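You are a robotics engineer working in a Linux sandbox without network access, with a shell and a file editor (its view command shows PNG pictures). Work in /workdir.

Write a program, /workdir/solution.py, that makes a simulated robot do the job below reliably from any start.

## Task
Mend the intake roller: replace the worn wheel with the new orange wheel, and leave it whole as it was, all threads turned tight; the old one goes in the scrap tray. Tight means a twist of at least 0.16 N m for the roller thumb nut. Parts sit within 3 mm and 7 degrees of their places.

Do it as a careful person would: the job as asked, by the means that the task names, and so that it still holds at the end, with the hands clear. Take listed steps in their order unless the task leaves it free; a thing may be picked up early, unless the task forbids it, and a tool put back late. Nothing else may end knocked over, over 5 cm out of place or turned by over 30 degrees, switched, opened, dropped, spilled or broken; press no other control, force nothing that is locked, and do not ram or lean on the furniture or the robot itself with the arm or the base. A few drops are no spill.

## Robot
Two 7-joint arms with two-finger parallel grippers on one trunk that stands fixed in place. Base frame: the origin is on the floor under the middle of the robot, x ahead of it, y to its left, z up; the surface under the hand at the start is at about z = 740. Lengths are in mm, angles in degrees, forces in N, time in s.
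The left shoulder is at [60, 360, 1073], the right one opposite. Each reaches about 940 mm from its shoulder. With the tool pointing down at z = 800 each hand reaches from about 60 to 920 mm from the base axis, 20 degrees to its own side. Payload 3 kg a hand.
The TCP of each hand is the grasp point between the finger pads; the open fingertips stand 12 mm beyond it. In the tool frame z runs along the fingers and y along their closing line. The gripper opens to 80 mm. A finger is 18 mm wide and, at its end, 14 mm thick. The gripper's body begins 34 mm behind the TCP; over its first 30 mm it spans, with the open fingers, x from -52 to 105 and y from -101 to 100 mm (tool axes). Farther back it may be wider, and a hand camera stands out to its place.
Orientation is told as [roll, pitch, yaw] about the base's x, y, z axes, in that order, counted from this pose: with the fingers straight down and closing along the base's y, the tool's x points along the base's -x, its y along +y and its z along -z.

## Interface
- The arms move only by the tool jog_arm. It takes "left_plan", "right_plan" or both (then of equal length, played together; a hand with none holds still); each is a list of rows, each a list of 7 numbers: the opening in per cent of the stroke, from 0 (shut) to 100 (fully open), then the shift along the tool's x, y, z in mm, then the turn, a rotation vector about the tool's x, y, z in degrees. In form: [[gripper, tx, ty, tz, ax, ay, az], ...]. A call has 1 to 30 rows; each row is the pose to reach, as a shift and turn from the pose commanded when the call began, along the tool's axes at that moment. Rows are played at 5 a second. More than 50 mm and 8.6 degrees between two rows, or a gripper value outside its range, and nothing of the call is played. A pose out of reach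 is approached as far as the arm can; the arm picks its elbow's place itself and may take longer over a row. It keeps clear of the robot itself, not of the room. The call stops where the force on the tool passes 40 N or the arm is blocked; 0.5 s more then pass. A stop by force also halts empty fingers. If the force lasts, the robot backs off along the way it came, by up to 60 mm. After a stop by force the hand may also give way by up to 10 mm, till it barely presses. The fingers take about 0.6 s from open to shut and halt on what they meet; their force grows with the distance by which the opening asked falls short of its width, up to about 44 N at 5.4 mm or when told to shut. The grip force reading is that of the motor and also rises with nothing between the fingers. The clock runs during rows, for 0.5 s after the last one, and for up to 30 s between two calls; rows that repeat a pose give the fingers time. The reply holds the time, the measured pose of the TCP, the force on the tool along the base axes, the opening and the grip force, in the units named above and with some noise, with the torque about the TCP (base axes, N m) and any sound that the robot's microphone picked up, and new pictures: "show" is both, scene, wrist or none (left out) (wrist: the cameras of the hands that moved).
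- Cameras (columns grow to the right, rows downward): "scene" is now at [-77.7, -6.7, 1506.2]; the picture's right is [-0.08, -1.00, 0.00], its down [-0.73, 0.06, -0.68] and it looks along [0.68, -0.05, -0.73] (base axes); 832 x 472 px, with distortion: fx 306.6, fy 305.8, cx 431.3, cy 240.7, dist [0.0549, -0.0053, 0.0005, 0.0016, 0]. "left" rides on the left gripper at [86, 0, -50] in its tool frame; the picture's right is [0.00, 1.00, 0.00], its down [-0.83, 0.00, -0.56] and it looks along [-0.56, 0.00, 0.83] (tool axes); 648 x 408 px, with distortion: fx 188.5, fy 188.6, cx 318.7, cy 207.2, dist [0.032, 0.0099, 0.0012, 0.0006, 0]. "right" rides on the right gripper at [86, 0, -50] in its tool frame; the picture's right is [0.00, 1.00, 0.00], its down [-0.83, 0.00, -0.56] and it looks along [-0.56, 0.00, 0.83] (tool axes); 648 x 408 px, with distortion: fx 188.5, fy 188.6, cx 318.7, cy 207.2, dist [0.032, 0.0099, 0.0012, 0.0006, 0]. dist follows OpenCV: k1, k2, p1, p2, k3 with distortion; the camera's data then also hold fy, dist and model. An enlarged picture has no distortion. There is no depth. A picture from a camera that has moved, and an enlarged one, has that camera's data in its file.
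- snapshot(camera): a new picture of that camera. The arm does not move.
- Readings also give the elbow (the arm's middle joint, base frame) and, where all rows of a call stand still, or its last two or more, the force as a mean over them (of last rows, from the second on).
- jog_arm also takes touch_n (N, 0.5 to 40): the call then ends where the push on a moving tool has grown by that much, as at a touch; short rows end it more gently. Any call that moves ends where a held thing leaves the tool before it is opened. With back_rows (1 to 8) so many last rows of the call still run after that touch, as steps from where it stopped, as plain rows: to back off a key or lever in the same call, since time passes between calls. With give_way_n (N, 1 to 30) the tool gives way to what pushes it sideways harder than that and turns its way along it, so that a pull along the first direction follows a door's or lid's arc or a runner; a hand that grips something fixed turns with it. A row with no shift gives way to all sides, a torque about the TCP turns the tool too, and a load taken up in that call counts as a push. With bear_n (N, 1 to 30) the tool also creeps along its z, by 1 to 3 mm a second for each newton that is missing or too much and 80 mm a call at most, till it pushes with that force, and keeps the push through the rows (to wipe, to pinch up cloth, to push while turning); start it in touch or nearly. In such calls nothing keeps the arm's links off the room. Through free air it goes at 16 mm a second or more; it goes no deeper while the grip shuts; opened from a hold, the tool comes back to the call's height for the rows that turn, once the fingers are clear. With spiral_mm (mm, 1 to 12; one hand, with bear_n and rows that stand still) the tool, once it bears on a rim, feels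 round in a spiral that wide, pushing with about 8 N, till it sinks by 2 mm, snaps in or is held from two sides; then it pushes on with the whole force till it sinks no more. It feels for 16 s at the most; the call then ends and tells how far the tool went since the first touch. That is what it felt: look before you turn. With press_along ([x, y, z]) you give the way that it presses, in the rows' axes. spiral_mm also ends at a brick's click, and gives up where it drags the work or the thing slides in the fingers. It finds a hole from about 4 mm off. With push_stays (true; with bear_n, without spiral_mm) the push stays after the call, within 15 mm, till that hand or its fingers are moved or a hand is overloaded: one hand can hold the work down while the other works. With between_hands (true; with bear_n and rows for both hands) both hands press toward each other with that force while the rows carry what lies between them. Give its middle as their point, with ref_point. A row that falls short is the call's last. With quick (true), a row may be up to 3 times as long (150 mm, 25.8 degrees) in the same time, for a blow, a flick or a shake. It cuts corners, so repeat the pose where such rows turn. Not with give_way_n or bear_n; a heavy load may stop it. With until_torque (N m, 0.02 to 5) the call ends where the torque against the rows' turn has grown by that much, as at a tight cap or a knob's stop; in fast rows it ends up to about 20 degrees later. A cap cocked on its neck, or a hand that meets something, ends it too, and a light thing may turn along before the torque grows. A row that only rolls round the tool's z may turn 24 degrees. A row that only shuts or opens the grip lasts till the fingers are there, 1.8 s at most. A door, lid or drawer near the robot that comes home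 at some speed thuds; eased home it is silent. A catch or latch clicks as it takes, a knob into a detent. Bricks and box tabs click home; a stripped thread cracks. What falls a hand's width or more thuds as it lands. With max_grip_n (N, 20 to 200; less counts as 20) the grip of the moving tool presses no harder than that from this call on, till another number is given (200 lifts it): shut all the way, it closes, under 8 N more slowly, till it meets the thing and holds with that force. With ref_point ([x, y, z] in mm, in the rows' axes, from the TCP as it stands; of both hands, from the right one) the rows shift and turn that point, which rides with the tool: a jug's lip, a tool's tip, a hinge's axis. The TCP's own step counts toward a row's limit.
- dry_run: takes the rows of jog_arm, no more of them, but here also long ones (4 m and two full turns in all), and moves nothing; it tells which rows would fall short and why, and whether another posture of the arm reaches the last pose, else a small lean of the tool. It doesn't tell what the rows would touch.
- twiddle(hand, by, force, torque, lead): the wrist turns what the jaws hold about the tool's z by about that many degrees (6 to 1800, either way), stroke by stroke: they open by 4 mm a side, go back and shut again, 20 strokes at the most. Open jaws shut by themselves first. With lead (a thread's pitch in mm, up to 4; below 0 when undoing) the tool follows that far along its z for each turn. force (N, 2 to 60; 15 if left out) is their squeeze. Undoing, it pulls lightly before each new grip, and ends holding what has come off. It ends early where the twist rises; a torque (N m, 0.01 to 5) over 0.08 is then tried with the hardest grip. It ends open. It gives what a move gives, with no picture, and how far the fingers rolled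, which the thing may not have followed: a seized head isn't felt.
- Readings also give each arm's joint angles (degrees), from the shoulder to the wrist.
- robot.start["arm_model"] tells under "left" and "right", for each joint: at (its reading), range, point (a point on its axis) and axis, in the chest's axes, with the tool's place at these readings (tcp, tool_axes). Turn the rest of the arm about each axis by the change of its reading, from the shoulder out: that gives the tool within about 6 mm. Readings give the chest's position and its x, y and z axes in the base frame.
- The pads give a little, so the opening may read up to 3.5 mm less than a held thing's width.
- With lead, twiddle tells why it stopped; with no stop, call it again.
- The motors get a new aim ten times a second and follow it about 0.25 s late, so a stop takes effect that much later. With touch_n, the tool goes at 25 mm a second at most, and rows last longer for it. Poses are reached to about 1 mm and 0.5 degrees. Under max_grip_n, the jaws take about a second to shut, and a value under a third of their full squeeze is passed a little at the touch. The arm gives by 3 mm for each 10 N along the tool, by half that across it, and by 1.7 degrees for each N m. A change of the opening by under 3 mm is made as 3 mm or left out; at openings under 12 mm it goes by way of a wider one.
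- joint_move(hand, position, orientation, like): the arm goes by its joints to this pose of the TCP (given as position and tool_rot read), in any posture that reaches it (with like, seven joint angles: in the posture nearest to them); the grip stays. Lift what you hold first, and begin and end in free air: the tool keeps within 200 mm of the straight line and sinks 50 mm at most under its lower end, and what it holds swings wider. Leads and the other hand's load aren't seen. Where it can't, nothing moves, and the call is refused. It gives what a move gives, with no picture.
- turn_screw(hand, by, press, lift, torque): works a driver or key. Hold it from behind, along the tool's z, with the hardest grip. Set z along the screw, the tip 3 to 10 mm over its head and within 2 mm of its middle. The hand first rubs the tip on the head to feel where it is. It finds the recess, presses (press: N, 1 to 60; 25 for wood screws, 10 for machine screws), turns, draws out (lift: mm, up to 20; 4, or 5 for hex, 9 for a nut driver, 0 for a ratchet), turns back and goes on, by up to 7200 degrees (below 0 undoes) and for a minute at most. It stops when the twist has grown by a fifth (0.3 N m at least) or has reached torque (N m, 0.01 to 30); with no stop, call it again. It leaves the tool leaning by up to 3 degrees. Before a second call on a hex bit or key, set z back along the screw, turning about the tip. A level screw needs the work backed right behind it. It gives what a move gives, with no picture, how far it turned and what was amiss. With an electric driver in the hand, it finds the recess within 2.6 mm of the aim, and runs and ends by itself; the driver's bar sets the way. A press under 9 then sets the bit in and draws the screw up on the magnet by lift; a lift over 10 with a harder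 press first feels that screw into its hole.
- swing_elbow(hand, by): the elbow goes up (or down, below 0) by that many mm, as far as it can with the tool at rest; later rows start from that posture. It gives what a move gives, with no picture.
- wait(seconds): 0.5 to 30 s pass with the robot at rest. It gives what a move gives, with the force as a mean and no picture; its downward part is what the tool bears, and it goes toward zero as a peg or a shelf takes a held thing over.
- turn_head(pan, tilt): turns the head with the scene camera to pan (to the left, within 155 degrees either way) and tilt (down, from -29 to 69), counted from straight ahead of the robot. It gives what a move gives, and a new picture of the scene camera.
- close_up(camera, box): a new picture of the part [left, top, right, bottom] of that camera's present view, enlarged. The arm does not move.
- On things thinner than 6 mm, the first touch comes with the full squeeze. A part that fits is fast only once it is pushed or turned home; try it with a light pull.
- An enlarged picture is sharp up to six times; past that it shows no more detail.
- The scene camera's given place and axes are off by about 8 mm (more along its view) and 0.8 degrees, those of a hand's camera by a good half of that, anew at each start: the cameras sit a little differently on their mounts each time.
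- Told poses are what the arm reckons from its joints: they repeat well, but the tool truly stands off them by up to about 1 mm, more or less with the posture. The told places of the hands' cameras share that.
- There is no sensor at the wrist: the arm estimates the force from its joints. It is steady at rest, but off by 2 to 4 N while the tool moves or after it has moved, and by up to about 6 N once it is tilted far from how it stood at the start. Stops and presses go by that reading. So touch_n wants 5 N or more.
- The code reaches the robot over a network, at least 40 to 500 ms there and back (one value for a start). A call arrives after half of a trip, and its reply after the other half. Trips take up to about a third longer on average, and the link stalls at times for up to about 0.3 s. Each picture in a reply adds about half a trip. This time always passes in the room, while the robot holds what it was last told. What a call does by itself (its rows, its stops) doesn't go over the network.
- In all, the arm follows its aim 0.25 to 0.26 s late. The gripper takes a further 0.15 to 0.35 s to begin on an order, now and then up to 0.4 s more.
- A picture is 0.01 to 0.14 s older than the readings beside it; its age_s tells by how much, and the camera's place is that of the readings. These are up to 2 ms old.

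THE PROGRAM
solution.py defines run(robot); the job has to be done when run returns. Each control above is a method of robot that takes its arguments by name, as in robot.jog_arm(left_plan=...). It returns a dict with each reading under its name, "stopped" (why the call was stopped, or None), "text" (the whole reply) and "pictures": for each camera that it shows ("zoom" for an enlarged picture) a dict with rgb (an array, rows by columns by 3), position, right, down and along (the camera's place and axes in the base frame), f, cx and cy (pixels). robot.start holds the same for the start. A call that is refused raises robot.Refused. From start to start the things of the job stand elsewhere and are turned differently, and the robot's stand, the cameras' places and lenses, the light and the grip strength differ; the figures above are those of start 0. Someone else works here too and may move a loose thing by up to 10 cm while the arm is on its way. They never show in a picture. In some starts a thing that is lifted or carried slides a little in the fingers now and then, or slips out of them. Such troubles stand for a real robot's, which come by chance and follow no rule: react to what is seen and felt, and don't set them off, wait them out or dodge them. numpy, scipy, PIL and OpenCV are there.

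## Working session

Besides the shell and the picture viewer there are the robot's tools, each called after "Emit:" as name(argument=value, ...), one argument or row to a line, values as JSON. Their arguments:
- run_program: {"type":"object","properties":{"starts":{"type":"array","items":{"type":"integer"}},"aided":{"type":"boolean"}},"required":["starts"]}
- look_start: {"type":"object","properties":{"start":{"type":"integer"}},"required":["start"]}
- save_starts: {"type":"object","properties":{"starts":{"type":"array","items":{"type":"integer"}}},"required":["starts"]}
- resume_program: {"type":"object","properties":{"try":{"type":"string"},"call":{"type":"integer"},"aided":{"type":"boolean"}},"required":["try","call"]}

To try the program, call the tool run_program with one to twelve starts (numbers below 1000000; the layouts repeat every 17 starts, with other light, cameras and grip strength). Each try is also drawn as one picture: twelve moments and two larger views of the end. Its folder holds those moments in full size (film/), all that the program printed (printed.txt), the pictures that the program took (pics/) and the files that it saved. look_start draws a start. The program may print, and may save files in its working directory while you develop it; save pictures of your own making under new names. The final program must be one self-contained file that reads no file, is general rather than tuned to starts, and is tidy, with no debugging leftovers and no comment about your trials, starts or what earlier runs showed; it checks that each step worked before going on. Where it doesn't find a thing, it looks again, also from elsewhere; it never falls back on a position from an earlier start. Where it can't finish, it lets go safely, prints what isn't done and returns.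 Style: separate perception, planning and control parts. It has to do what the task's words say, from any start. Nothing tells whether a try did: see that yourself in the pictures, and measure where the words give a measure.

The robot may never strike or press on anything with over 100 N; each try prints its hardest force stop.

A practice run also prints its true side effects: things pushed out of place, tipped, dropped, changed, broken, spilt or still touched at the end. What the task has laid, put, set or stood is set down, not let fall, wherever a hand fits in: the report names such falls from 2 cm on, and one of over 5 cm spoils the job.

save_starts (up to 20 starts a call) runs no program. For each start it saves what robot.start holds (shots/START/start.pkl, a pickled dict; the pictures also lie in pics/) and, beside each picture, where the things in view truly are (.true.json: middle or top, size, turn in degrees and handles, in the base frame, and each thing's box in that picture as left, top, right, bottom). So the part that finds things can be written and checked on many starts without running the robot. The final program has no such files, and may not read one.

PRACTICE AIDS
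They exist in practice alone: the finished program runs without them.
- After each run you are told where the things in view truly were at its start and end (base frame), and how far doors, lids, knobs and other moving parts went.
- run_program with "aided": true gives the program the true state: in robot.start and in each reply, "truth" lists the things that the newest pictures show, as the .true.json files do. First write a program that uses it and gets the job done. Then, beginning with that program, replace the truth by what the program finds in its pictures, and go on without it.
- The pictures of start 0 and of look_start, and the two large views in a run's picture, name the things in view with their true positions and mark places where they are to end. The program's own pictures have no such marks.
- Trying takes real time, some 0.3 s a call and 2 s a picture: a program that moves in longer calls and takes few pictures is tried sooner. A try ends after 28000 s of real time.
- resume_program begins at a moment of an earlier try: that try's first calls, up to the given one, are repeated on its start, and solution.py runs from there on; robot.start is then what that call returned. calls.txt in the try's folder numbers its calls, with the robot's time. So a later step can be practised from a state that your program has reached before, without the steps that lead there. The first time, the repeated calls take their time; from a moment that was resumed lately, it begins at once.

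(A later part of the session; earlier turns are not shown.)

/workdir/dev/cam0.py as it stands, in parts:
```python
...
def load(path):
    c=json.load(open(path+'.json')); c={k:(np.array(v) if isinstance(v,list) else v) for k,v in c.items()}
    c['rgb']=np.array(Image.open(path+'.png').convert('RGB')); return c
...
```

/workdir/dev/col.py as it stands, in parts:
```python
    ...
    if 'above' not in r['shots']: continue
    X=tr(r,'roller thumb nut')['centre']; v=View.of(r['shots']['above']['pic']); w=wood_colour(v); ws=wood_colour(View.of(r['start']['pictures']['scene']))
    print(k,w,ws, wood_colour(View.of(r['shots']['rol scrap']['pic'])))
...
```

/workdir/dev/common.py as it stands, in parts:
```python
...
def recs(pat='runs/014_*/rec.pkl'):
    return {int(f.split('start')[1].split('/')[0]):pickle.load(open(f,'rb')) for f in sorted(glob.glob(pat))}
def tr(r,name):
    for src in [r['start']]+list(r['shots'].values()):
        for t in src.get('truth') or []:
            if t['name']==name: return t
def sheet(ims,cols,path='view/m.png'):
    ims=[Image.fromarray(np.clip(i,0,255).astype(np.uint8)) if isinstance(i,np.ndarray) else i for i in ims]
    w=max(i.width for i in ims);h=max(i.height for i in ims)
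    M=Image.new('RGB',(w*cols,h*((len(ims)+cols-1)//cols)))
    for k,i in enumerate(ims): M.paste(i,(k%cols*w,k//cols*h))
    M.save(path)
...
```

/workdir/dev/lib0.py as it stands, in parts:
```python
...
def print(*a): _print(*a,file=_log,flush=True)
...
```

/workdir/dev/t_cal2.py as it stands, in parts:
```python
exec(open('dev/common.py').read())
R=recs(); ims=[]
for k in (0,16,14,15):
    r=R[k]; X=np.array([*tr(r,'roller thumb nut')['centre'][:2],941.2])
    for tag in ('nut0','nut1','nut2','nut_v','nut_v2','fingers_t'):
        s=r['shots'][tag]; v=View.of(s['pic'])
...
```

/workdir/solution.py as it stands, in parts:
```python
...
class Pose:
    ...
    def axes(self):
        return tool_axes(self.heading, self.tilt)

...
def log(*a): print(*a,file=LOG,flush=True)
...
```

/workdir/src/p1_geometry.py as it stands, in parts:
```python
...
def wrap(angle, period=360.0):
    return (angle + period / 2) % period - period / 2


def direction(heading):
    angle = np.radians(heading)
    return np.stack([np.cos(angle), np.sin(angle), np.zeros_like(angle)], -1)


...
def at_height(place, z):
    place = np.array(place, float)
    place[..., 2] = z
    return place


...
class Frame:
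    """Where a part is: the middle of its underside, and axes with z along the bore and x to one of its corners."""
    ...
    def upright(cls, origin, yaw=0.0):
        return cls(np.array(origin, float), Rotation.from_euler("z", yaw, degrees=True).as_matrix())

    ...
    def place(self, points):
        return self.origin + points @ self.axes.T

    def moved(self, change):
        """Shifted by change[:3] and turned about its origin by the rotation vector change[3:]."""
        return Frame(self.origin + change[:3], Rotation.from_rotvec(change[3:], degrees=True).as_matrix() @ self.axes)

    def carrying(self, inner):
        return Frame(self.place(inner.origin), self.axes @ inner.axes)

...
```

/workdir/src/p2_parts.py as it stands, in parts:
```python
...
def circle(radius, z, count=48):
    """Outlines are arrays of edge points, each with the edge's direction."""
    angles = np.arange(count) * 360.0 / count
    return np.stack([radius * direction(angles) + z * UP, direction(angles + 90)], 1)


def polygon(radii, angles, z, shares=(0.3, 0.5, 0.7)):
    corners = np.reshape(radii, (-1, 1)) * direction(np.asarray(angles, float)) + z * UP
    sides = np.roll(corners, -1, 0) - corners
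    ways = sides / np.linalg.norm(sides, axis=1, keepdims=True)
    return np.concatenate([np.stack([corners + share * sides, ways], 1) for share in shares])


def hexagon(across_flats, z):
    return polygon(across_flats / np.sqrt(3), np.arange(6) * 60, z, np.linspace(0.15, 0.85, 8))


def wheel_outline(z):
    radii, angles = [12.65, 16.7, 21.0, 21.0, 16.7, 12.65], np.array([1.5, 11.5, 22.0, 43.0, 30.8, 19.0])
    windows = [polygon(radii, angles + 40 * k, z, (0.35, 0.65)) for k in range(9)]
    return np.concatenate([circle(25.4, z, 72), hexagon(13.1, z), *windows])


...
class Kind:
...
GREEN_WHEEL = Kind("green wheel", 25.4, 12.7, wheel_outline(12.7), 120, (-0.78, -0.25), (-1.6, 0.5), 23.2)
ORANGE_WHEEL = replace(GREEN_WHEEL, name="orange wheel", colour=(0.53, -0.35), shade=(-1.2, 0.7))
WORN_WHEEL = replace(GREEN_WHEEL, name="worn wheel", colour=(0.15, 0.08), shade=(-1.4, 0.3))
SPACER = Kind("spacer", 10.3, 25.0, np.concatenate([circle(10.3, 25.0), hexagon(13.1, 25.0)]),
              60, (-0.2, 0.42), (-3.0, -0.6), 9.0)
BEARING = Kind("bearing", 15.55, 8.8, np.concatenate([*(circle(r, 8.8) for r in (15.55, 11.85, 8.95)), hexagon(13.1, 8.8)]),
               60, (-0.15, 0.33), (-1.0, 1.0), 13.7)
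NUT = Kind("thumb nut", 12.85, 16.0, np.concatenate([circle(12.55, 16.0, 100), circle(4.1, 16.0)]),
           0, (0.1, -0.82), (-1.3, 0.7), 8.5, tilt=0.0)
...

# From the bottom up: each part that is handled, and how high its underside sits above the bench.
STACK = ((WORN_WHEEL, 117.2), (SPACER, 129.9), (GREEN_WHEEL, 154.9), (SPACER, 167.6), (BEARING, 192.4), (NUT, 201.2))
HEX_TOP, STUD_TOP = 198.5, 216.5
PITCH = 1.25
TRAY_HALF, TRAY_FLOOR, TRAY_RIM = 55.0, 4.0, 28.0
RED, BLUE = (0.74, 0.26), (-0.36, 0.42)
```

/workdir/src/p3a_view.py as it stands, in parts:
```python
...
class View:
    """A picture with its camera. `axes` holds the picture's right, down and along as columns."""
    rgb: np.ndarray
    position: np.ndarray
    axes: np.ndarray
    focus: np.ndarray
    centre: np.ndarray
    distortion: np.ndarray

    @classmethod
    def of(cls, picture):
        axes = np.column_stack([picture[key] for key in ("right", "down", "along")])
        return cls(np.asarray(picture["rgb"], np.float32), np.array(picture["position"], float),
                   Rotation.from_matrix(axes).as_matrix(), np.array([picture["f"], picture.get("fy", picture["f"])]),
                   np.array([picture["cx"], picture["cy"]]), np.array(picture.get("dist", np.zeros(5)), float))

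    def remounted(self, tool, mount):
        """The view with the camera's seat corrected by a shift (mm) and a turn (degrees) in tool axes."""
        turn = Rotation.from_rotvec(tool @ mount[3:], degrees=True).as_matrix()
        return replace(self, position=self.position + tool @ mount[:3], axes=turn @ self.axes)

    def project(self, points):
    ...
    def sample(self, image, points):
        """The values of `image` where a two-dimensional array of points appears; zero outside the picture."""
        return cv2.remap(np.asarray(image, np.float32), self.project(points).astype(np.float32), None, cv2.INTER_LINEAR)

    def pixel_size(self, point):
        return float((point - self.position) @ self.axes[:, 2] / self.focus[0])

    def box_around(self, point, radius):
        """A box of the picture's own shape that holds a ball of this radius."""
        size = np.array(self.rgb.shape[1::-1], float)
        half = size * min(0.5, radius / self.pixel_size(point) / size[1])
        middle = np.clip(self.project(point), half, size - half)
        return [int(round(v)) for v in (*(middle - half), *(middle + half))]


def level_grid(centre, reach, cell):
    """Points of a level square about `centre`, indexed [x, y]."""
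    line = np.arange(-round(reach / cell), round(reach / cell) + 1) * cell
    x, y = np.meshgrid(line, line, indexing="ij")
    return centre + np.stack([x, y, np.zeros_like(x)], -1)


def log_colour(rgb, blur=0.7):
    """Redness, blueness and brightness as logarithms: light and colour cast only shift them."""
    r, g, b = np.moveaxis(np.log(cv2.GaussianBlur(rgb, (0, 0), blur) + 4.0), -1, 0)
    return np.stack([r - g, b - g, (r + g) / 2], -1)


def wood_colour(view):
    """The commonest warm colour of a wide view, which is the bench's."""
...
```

View /workdir/view/m.png

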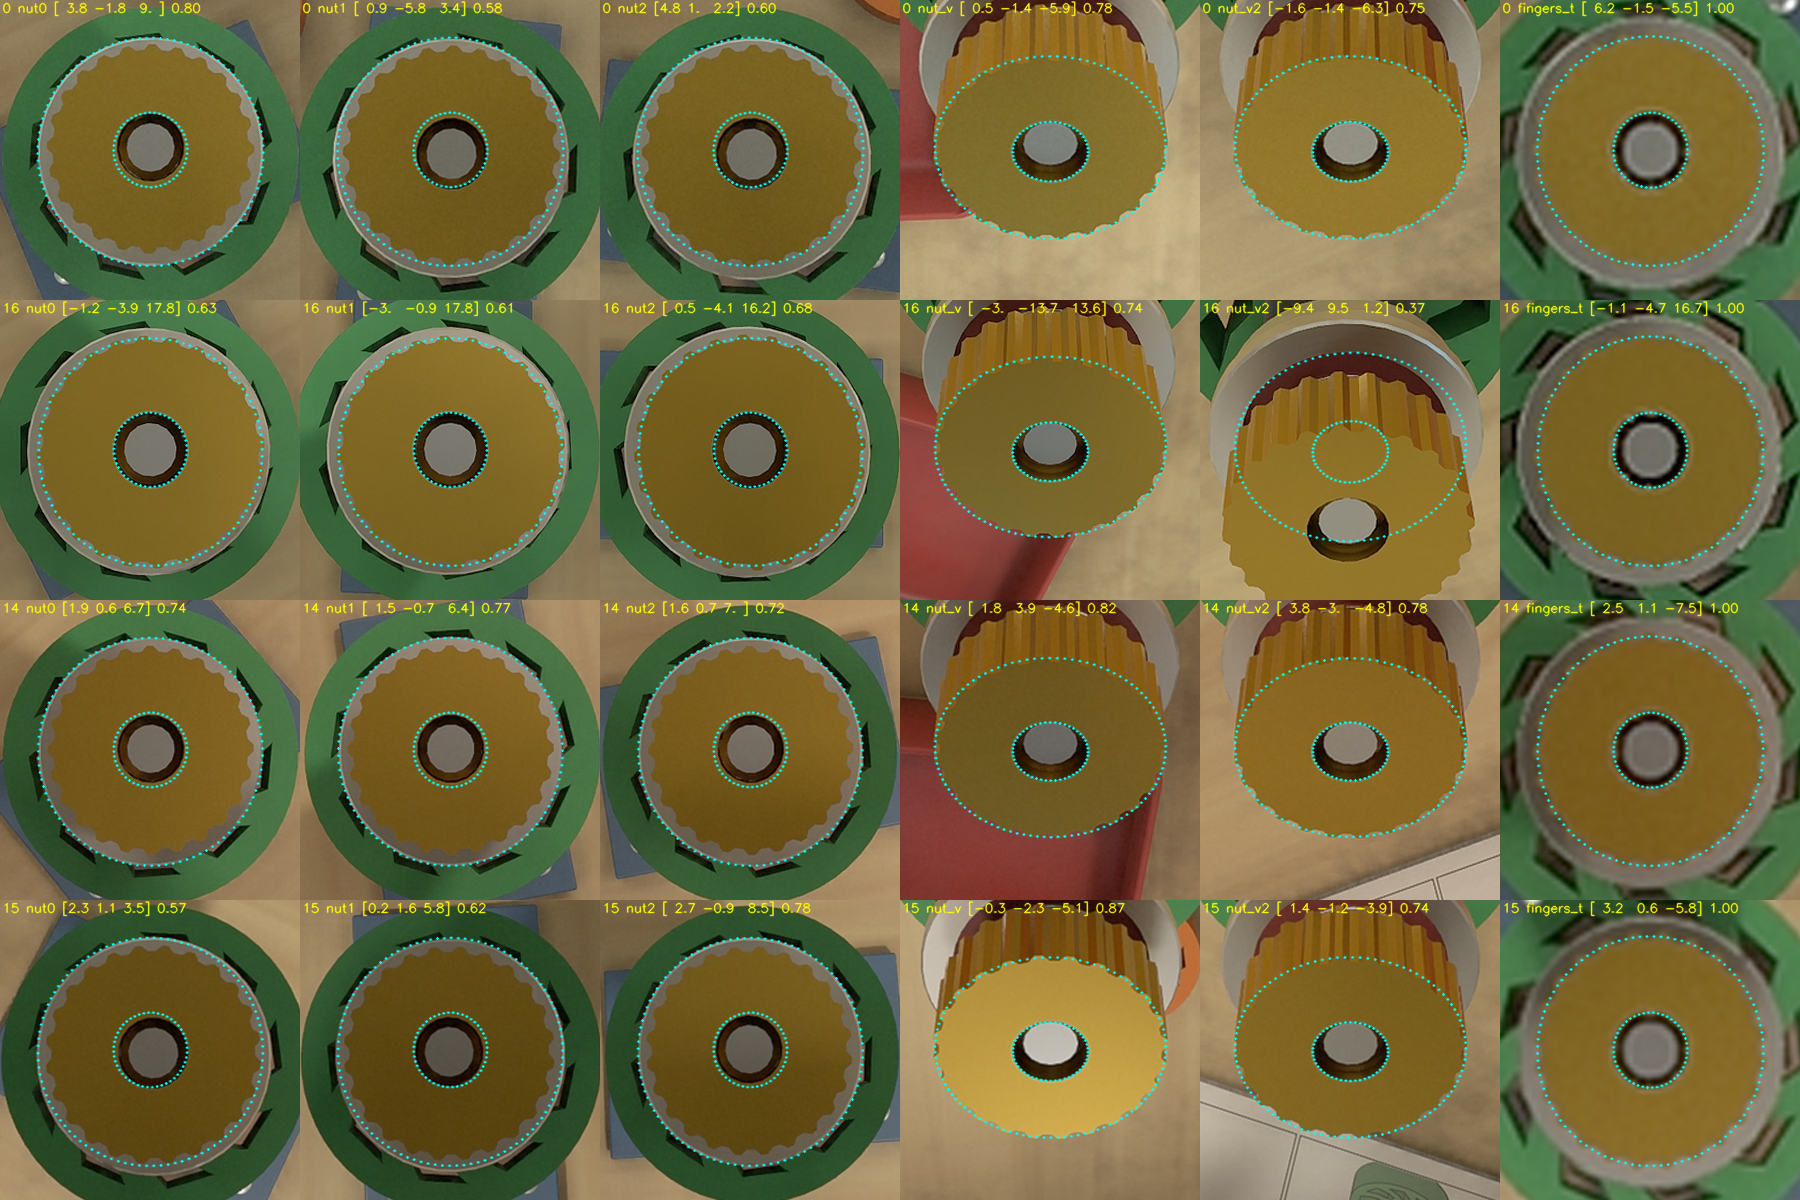

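```bash
cd /workdir; python3 - <<'E'
import re
s=open('src/p2_parts.py').read()
s=s.replace('''    """Outlines are arrays of edge points, each with the edge's direction."""
''','''    """Outlines are arrays of edge points, each with the edge's direction. The part's face lies to its left."""
''')
s=s.replace('''def hexagon(''','''def hole(outline):
    return outline * np.array([[1], [-1]])


def hexagon(''')
s=s.replace("circle(25.4, z, 72), hexagon(13.1, z), *windows]","circle(25.4, z, 72), hole(hexagon(13.1, z)), *map(hole, windows)]")
s=s.replace("circle(10.3, 25.0), hexagon(13.1, 25.0)]","circle(10.3, 25.0), hole(hexagon(13.1, 25.0))]")
s=s.replace('''np.concatenate([*(circle(r, 8.8) for r in (15.55, 11.85, 8.95)), hexagon(13.1, 8.8)]),''','''np.concatenate([circle(15.55, 8.8), hole(circle(11.85, 8.8)), circle(8.95, 8.8),
                                                      hole(hexagon(13.1, 8.8))]),''')
s=s.replace("circle(4.1, 16.0)]","hole(circle(4.1, 16.0))]")
s=s.replace("RED, BLUE = (0.74, 0.26), (-0.36, 0.42)","RED, BLUE, GREY = (0.74, 0.26), (-0.36, 0.42), (-0.17, 0.37)")
open('src/p2_parts.py','w').write(s)
s=open('src/p3a_view.py').read()
s=s.replace('''    distortion: np.ndarray

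''','''    distortion: np.ndarray
    wood: np.ndarray = None     # how this camera renders the bench; colours are told against it

''')
s=s.replace('''    def box_around(''','''    def colours(self):
        return log_colour(self.rgb) - self.wood

    def box_around(''')
s+='''

def likeness(colours, colour, shade=(-3.0, 3.0)):
    """From 0 to 1: how well each pixel matches a colour within a range of brightness."""
    spread = 0.13 + 0.2 * np.linalg.norm(np.subtract(colour, GREY))
    off_shade = colours[..., 2] - np.clip(colours[..., 2], *shade)
    return np.exp(-0.5 * (np.square(colours[..., :2] - colour).sum(-1) / spread ** 2 + np.square(off_shade / 0.25)))
'''
open('src/p3a_view.py','w').write(s)
E
cat > src/p3b_fit.py <<'E'


# ---------------------------------------------------------------- perception: fitting outlines

LEVEL = (5.0, 5.0, 3.0, 0.01, 0.01, 5.0)    # how far a fit may plausibly shift and turn
LOOSE = (5.0, 5.0, 3.0, 3.0, 3.0, 5.0)


@dataclass(frozen=True)
class Fit:
    frame: Frame
    share: float    # of the outline that lies on edges of the right colour


class OutlineFitter:
    """Lays the outline of a part's top face on the edges of a picture."""

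    def __init__(self, view, kind):
        self.view, self.kind = view, kind
        self.image = cv2.GaussianBlur(view.rgb, (0, 0), 1.0)
        self.face = likeness(view.colours(), kind.colour, kind.shade).astype(np.float32)

    def fit(self, guess, reach, freedom=LEVEL, depths=(0.0,)):
        frame = self.sweep(guess, reach, depths)
        turns = np.arange(0, max(self.kind.period, 1), 60)
        fits = [self.refine(frame.carrying(Frame.upright(np.zeros(3), turn)), freedom) for turn in turns]
        return max(fits, key=lambda fit: fit.share)

    def normals(self, frame, outline):
        """Where the outline appears, and the way from there onto the face."""
        pixels = self.view.project(frame.place(outline[:, 0]))
        along = self.view.project(frame.place(outline[:, 0] + 0.1 * outline[:, 1])) - pixels
        along /= np.linalg.norm(along, axis=1, keepdims=True) + 1e-9
        return pixels, along[:, ::-1] * [1, -1]

    def sweep(self, guess, reach, depths):
        """Tries level shifts within `reach`, shifts along the line of sight and turns about the bore."""
        view, period = self.view, max(self.kind.period, 1)
        scale = view.pixel_size(guess.origin)
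        smooth = np.log(cv2.GaussianBlur(view.rgb, (0, 0), max(0.8, 0.4 / scale)) + 12.0)
        gx, gy = (cv2.Sobel(smooth, cv2.CV_32F, *order, scale=0.125 / scale) for order in ((1, 0), (0, 1)))
        tensor = np.stack([(gx * gx).sum(-1), (gx * gy).sum(-1), (gy * gy).sum(-1)], -1)
        shifts = level_grid(np.zeros(3), reach, 0.8).reshape(-1, 3)
        sight = (guess.origin - view.position) / np.linalg.norm(guess.origin - view.position)
        outline = self.kind.outline[::1 + len(self.kind.outline) // 110]
        best = (-np.inf, guess)
        for depth in depths:
            for turn in wrap(np.arange(0, period, 4.0), period):
                frame = Frame(guess.origin + depth * sight, guess.axes).carrying(Frame.upright(np.zeros(3), turn))
                normals = self.normals(frame, outline)[1]
                pixels = view.project(frame.place(outline[:, 0]) + shifts[:, None])
                xx, xy, yy = np.moveaxis(pick(tensor, pixels), -1, 0)
                across = np.maximum(xx * normals[:, 0] ** 2 + 2 * xy * normals.prod(1) + yy * normals[:, 1] ** 2, 0)
                edge = np.tanh((np.sqrt(across) - 2 * np.sqrt(np.maximum(xx + yy - across, 0))).clip(0) / 0.4)
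                score = (edge * pick(self.face, pixels + normals * max(1.5, 0.8 / scale))).mean(1)
                if score.max() > best[0]:
                    best = (score.max(), Frame(frame.origin + shifts[score.argmax()], frame.axes))
        return best[1]

    def nearest_edges(self, pixels, normals, reach):
        """How far along each normal the likeliest edge of the face lies, in pixels, and whether there is one."""
        steps = np.arange(-np.ceil(2 * reach) - 2, np.ceil(2 * reach) + 3) / 2
        lines = pixels[:, None] + steps[:, None] * normals[:, None]
        profile = pick(self.image, lines, cv2.INTER_CUBIC)
        slope = np.linalg.norm(profile[:, 2:] - profile[:, :-2], axis=-1) / (profile.mean((1, 2))[:, None] + 15.0)
        peaks = (slope[:, 1:-1] >= np.maximum(slope[:, :-2], slope[:, 2:])) & (slope[:, 1:-1] > 0.04)
        face = pick(self.face, lines[:, 2:-2] + 3.0 * normals[:, None])
        merit = peaks * (face > 0.25) * face * np.sqrt(slope[:, 1:-1]) * np.exp(-(steps[2:-2] / reach) ** 2)
        index = merit.argmax(1)
        before, peak, after = (slope[np.arange(len(index)), index + k] for k in range(3))
        fraction = np.clip((before - after) / (2 * (before - 2 * peak + after) - 1e-9), -0.5, 0.5)
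        return steps[2:-2][index] + fraction / 2, merit.any(1)

    def refine(self, guess, freedom):
        view, outline, stiffness = self.view, self.kind.outline, 1 / np.square(freedom)
        scale, change = view.pixel_size(guess.origin), np.zeros(6)
        for reach in (1.6, 1.2, 0.9, 0.7, 0.6, 0.6, 0.6):
            pixels, normals = self.normals(guess.moved(change), outline)
            gaps, found = self.nearest_edges(pixels, normals, max(2.0, reach / scale))
            nudged = [view.project(guess.moved(change + 0.01 * step).place(outline[:, 0])) for step in np.eye(6)]
            slopes = np.stack([((moved - pixels) * normals).sum(1) / 0.01 for moved in nudged], 1)
            step, spread = np.zeros(6), max(0.6, reach / scale / 3)
            for _ in range(4):
                weights = found / (1 + ((gaps - slopes @ step) / spread) ** 2)
                step = np.linalg.solve(slopes.T @ (slopes * weights[:, None]) + np.diag(stiffness),
                                       slopes.T @ (weights * gaps) - stiffness * change)
            change += step
        return Fit(guess.moved(change), float(np.mean(found & (np.abs(gaps - slopes @ step) < max(1.0, 0.4 / scale)))))


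def solve_mount(sightings):
    """The camera's seat on the hand, from views of one fixed point.

    A sighting is the view with the told seat, the tool's axes and where the point appeared in that view.
    Returns the seat's correction, the point and each sighting's misfit.
    """
    def misfits(unknown):
        rows = []
        for view, tool, seen in sightings:
            true = view.remounted(tool, unknown[:6])
            error = (unknown[6:] - true.position) @ true.axes @ view.axes.T - (seen - view.position)
            distance = np.linalg.norm(seen - view.position)
            sight = (seen - view.position) / distance
            rows.append([*(error - (error @ sight) * sight), (error @ sight) * (70.0 / distance) ** 2])
        return np.array(rows)

    prior = 0.3 / np.array([5.0, 5.0, 5.0, 0.4, 0.4, 0.4])
    start = np.concatenate([np.zeros(6), np.mean([seen for _, _, seen in sightings], 0)])
    unknown = optimize.least_squares(lambda x: np.concatenate([misfits(x).ravel(), prior * x[:6]]), start).x
    return unknown[:6], unknown[6:], np.linalg.norm(misfits(unknown), axis=1)
E
python3 - <<'E'
s=open('/workdir/src/p3a_view.py').read()
s=s.replace('''        return cv2.remap(np.asarray(image, np.float32), self.project(points).astype(np.float32), None, cv2.INTER_LINEAR)
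''','''        return pick(image, self.project(points))
''')
s=s.replace('''def level_grid(''','''def pick(image, pixels, interpolation=cv2.INTER_LINEAR):
    return cv2.remap(np.asarray(image, np.float32), pixels.astype(np.float32), None, interpolation)


def level_grid(''')
open('/workdir/src/p3a_view.py','w').write(s)
E
cat > dev/t_cal.py <<'E'
exec(open('dev/common.py').read())
R=recs(); cal={}
for k,r in R.items():
    if 'nut0' not in r['shots']: continue
    X=np.array([*tr(r,'roller thumb nut')['centre'][:2],941.2]); S=[]; sh=[]; t0=time.time()
    w=wood_colour(View.of(r['shots']['above']['pic']))
    for tag in ('nut0','nut1','nut2','nut_v','nut_v2','fingers_t'):
        s=r['shots'][tag]; v=replace(View.of(s['pic']),wood=w)
        f=OutlineFitter(v,NUT).fit(Frame.upright(X),20,(5,5,8,.01,.01,.01),np.arange(-16,17,8)); S.append((v,s['tcp'][1],f.frame.origin)); sh.append(f.share)
    m,P,e=solve_mount(S); cal[k]=(m,P,w)
    s=r['shots']['orange wheel']; W=tr(r,'orange wheel'); v=replace(View.of(s['pic']),wood=w).remounted(s['tcp'][1],m); c=np.array([*W['centre'][:2],740.])
    f=OutlineFitter(v,ORANGE_WHEEL).fit(Frame.upright(c),5)
    s=r['shots']['nut0']; v=replace(View.of(s['pic']),wood=w).remounted(s['tcp'][1],m)
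    g=OutlineFitter(v,replace(GREEN_WHEEL,outline=circle(25.4,12.7,72),period=0)).fit(Frame.upright(at_height(P,894.9)),2)
    print(k,'m',m.round(1),'P',(P-X).round(1),'e',e.max().round(2),'sh',np.min(sh).round(2),'| wheel',(f.frame.origin-c).round(1),round(wrap(f.frame.yaw-W['yaw'],120),1),round(f.share,2),'green',(g.frame.origin-at_height(P,894.9)).round(1),round(time.time()-t0,1))
pickle.dump(cal,open('dev/cal14.pkl','wb'))
E
python3 dev/t_cal.py
```

```text
0 m [ 1.  -0.  -6.3 -0.4 -0.6 -0.2] P [-0.6 -0.7  0.6] e 0.22 sh 0.76 | wheel [-0.2 -0.1 -2.3] -0.9 1.0 green [ 0.2 -0.1 -1.8] 1.5
1 m [-7.6 -4.2 -1.  -0.1  0.5 -0.1] P [-0.1  0.7  0.5] e 0.22 sh 0.75 | wheel [-0.4  0.6 -2.1] -0.3 1.0 green [ 0.1 -0.1 -2. ] 1.5
10 m [-3.7 -3.7  0.4 -0.   0.2 -0.2] P [-0.2 -0.7  0.4] e 0.26 sh 0.8 | wheel [-0.4 -0.4 -2.3] -0.7 1.0 green [-0.1 -0.1 -1.9] 1.5
14 m [ 4.4  0.1 -5.6 -0.2  0.1 -0.3] P [ 0.8 -0.   0.1] e 0.24 sh 0.78 | wheel [ 1.2  0.2 -2.8] -0.3 1.0 green [ 0.1  0.2 -2.6] 1.6
15 m [ 2.2  1.1 -4.8  0.1 -0.3  0.2] P [ 0.5 -1.  -0.1] e 0.16 sh 0.76 | wheel [ 0.6 -1.2 -2.6] -0.8 1.0 green [ 0.1 -0.  -2.6] 1.5
16 m [-11.9  -2.7  12.4   0.2  -0.2   0.2] P [ 0.4 -0.8  0.6] e 0.17 sh 0.75 | wheel [ 0.3 -2.  -2.2] -1.6 1.0 green [-0.1 -0.3 -1.6] 1.4
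2 m [-1.8  0.1 -4.9 -0.3 -0.3 -0.2] P [ 0.2 -1.   1. ] e 0.25 sh 0.78 | wheel [ 0.  -1.1 -1.6] -1.2 1.0 green [ 0.1  0.1 -1.4] 1.4
4 m [-1.3 -5.   2.9 -0.4  0.  -0.3] P [0.2 1.2 1. ] e 0.45 sh 0.84 | wheel [ 0.6  1.1 -1.2] -0.5 1.0 green [-0.3  0.  -0.9] 1.5
5 m [-4.8  1.5  7.8  0.2 -0.4  0.2] P [-0.  -1.1  0.5] e 0.25 sh 0.76 | wheel [-0.3 -1.9 -2.2] -0.8 1.0 green [-0. -0. -2.] 1.5
7 m [-1.3  0.1  1.6 -0.3  0.2 -0.4] P [-0.1  1.   0.4] e 0.36 sh 0.78 | wheel [-0.3  0.9 -2.7] -1.1 1.0 green [-0.1 -0.  -2.1] 1.5
8 m [-3.   2.6  6.5 -0.   0.3 -0.1] P [-0.   1.1  0.5] e 0.37 sh 0.84 | wheel [-0.7  1.  -1.6] -0.4 0.99 green [-0.   0.1 -1.5] 1.5
```

```bash
cd /workdir; python3 - <<'E'
s=open('src/p2_parts.py').read()
s=s.replace("np.array([1.5, 11.5, 22.0, 43.0, 30.8, 19.0])","np.array([0.7, 10.7, 21.2, 42.2, 30.0, 18.2])")
s=s.replace('''
# From the bottom up''','''TRAY = Kind("scrap tray", 55.0, 28.0, polygon(77.8, np.arange(4) * 90 + 45, 28.0, np.linspace(0.12, 0.88, 20)),
            90, (0.74, 0.26), (-1.5, 0.6), 40.0, tilt=28.0)

# From the bottom up''')
s=s.replace("TRAY_HALF, TRAY_FLOOR, TRAY_RIM = 55.0, 4.0, 28.0\nRED, BLUE, GREY = (0.74, 0.26), (-0.36, 0.42), (-0.17, 0.37)","TRAY_FLOOR = 4.0\nBLUE, GREY = (-0.36, 0.42), (-0.17, 0.37)")
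s+='''

def hand_balls(opening):
    """The hand as balls [x, y, z, radius] in tool axes: the fingers, the body, and the camera with the wrist."""
    fingers = [(x, side * (opening / 2 + y), z, radius) for side in (-1, 1)
               for x, y, z, radius in ((-3, 7, 5, 8), (3, 7, 5, 8), (0, 8, -9, 11), (0, 17, -24, 12))]
    body = [(x, y, z, 11) for z, half in ((-44, 10), (-67, 15), (-90, 20)) for x in (-half, half) for y in range(-91, 92, 26)]
    rest = [(-41, y, z, 12) for y in (-10, 10) for z in (-52, -68)]
    rest += [(x, y, -60, 19) for x in (80, 92) for y in (-8, 8)] + [(50, 0, -76, 14)]
    rest += [(0, 0, -135, 46), (0, 0, -170, 48), (0, 0, -207, 52), (0, 0, -245, 52)]
    return np.array(fingers, float), np.array(body, float), np.array(rest, float)
'''
open('src/p2_parts.py','w').write(s)
E
cat > src/p3c_find.py <<'E'


# ---------------------------------------------------------------- perception: finding things

def peaks_of(score, grid, least, apart):
    """The grid points where the score peaks above `least`, best first."""
    tops = (score == ndimage.maximum_filter(score, apart)) & (score > least)
    return list(grid[tops][np.argsort(-score[tops])])


def spot_roller(view, bench_height):
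    """Places on the bench where the roller's colours line up one above the other."""
    colours = view.colours()
    grid = level_grid(np.array([650.0, 0.0, bench_height]), 600.0, 5.0)
    bands = ((BLUE, (-2.0, 0.4), 6, 38), (GREEN_WHEEL.colour, GREEN_WHEEL.shade, 88, 20),
             (GREEN_WHEEL.colour, GREEN_WHEEL.shade, 163, 20), (NUT.colour, NUT.shade, 212, 6))
    score = np.ones(grid.shape[:2])
    for colour, shade, height, half_width in bands:
        match = ndimage.maximum_filter(likeness(colours, colour, shade), 2)
        score *= np.mean([view.sample(match, grid + [0, side * half_width, height]) for side in (-1, 1)], 0)
    return peaks_of(score ** (1 / len(bands)), grid, 0.35, 15)


def hidden_by_hand(view, tool, opening, points):
    """Which points the camera's own hand hides."""
    fingers, body, _ = hand_balls(opening)
    rays = points - view.position
    rays /= np.linalg.norm(rays, axis=-1, keepdims=True)
    hidden = rays @ (tool.axes @ [0.23, 0.0, 0.97]) < 0.0
    for ball in np.concatenate([fingers, body[body[:, 2] > -50]]):
        to_ball = tool.place(ball[:3]) - view.position
        hidden |= rays @ to_ball > np.sqrt(to_ball @ to_ball - (ball[3] + 7.0) ** 2)
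    return hidden


def spot_kind(view, kind, grid, visible):
    """Places of a level grid where a patch of the kind's colour and size stands out."""
    cell = grid[1, 0, 0] - grid[0, 0, 0]
    match = view.sample(likeness(view.colours(), kind.colour, kind.shade), grid) * visible
    reach = np.linalg.norm(level_grid(np.zeros(3), 1.4 * kind.radius + 14, cell), axis=-1)
    inside, around = reach <= kind.radius, (reach > 1.4 * kind.radius + 4) & (reach <= 1.4 * kind.radius + 14)
    kernel = (inside / inside.sum() - around / around.sum()).astype(np.float32)
    score = cv2.filter2D(match, -1, kernel, borderType=cv2.BORDER_CONSTANT)
    return peaks_of(score, grid, 0.22, int(2 * kind.radius / cell))


def bare_wood(view, grid):
    """Which points of a grid on the bench show plain wood."""
    colours = cv2.GaussianBlur(view.colours(), (0, 0), 0.8)
    steps = np.hypot(*np.gradient(colours[..., 2]))
    plain = (np.abs(colours[..., 0]) < 0.1) & (np.abs(colours[..., 1] - 0.01) < 0.19) & (steps < 0.075)
    return view.sample(plain, grid) > 0.5
E
cat > dev/t_map.py <<'E'
exec(open('dev/common.py').read())
for k in range(17):
    s=pickle.load(open(f'shots/{k}/start.pkl','rb')); v=View.of(s['pictures']['scene']); v=replace(v,wood=wood_colour(v))
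    import json; T=json.load(open(glob.glob(f'shots/{k}/pics/*scene.true.json')[0])); T=T if isinstance(T,list) else T.get('things',T)
    X=[t for t in T if 'nut' in t['name'] or 'worn' in t['name']][0]['centre']
    print(k,[tuple((p[:2]-X[:2]).astype(int).tolist()) for p in spot_roller(v,740)],end='; ')
R=recs(); cal=pickle.load(open('dev/cal14.pkl','rb')); ims=[]
for k,(m,P,w) in list(cal.items())[:8]:
    r=R[k]; g=level_grid(at_height(P,740),550,2.5); out=np.zeros(g.shape)
    s=r['shots']['above']; v=replace(View.of(s['pic']),wood=w).remounted(s['tcp'][1],m)
    hid=hidden_by_hand(v,Frame(*s['tcp']),80,g); b=bare_wood(v,g); out=v.sample(v.rgb,g)
    out[hid]=out[hid]*.6+[0,0,100]; out[b&~hid]=out[b&~hid]*.5+[0,110,0]
    for kind,c in ((ORANGE_WHEEL,(255,255,255)),(TRAY,(255,255,0)),(SPACER,(0,255,255)),(BEARING,(255,0,255)),(NUT,(255,0,0)),(GREEN_WHEEL,(0,0,255))):
        for p in spot_kind(v,kind,at_height(g,740+kind.height),~hid)[:6]:
            i,j=((p-g[0,0])[:2]/2.5).astype(int); out[max(i-2,0):i+3,max(j-2,0):j+3]=c
    ims.append(out[::-1,::-1])
sheet(ims,4)
E
python3 dev/t_map.py
```

```text
0 [(-20, 10)]; 1 [(-15, 5)]; 2 [(15, -25)]; 3 [(-10, -10)]; 4 [(0, 10)]; 5 [(-20, 15)]; 6 [(-5, 10)]; 7 [(-10, -15)]; 8 [(25, 5)]; 9 [(-10, 10)]; 10 [(15, -10)]; 11 [(-30, -10)]; 12 [(-15, -15)]; 13 [(-15, 10)]; 14 [(-15, -5)]; 15 [(-20, -15)]; 16 [(0, 15)]; 
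```

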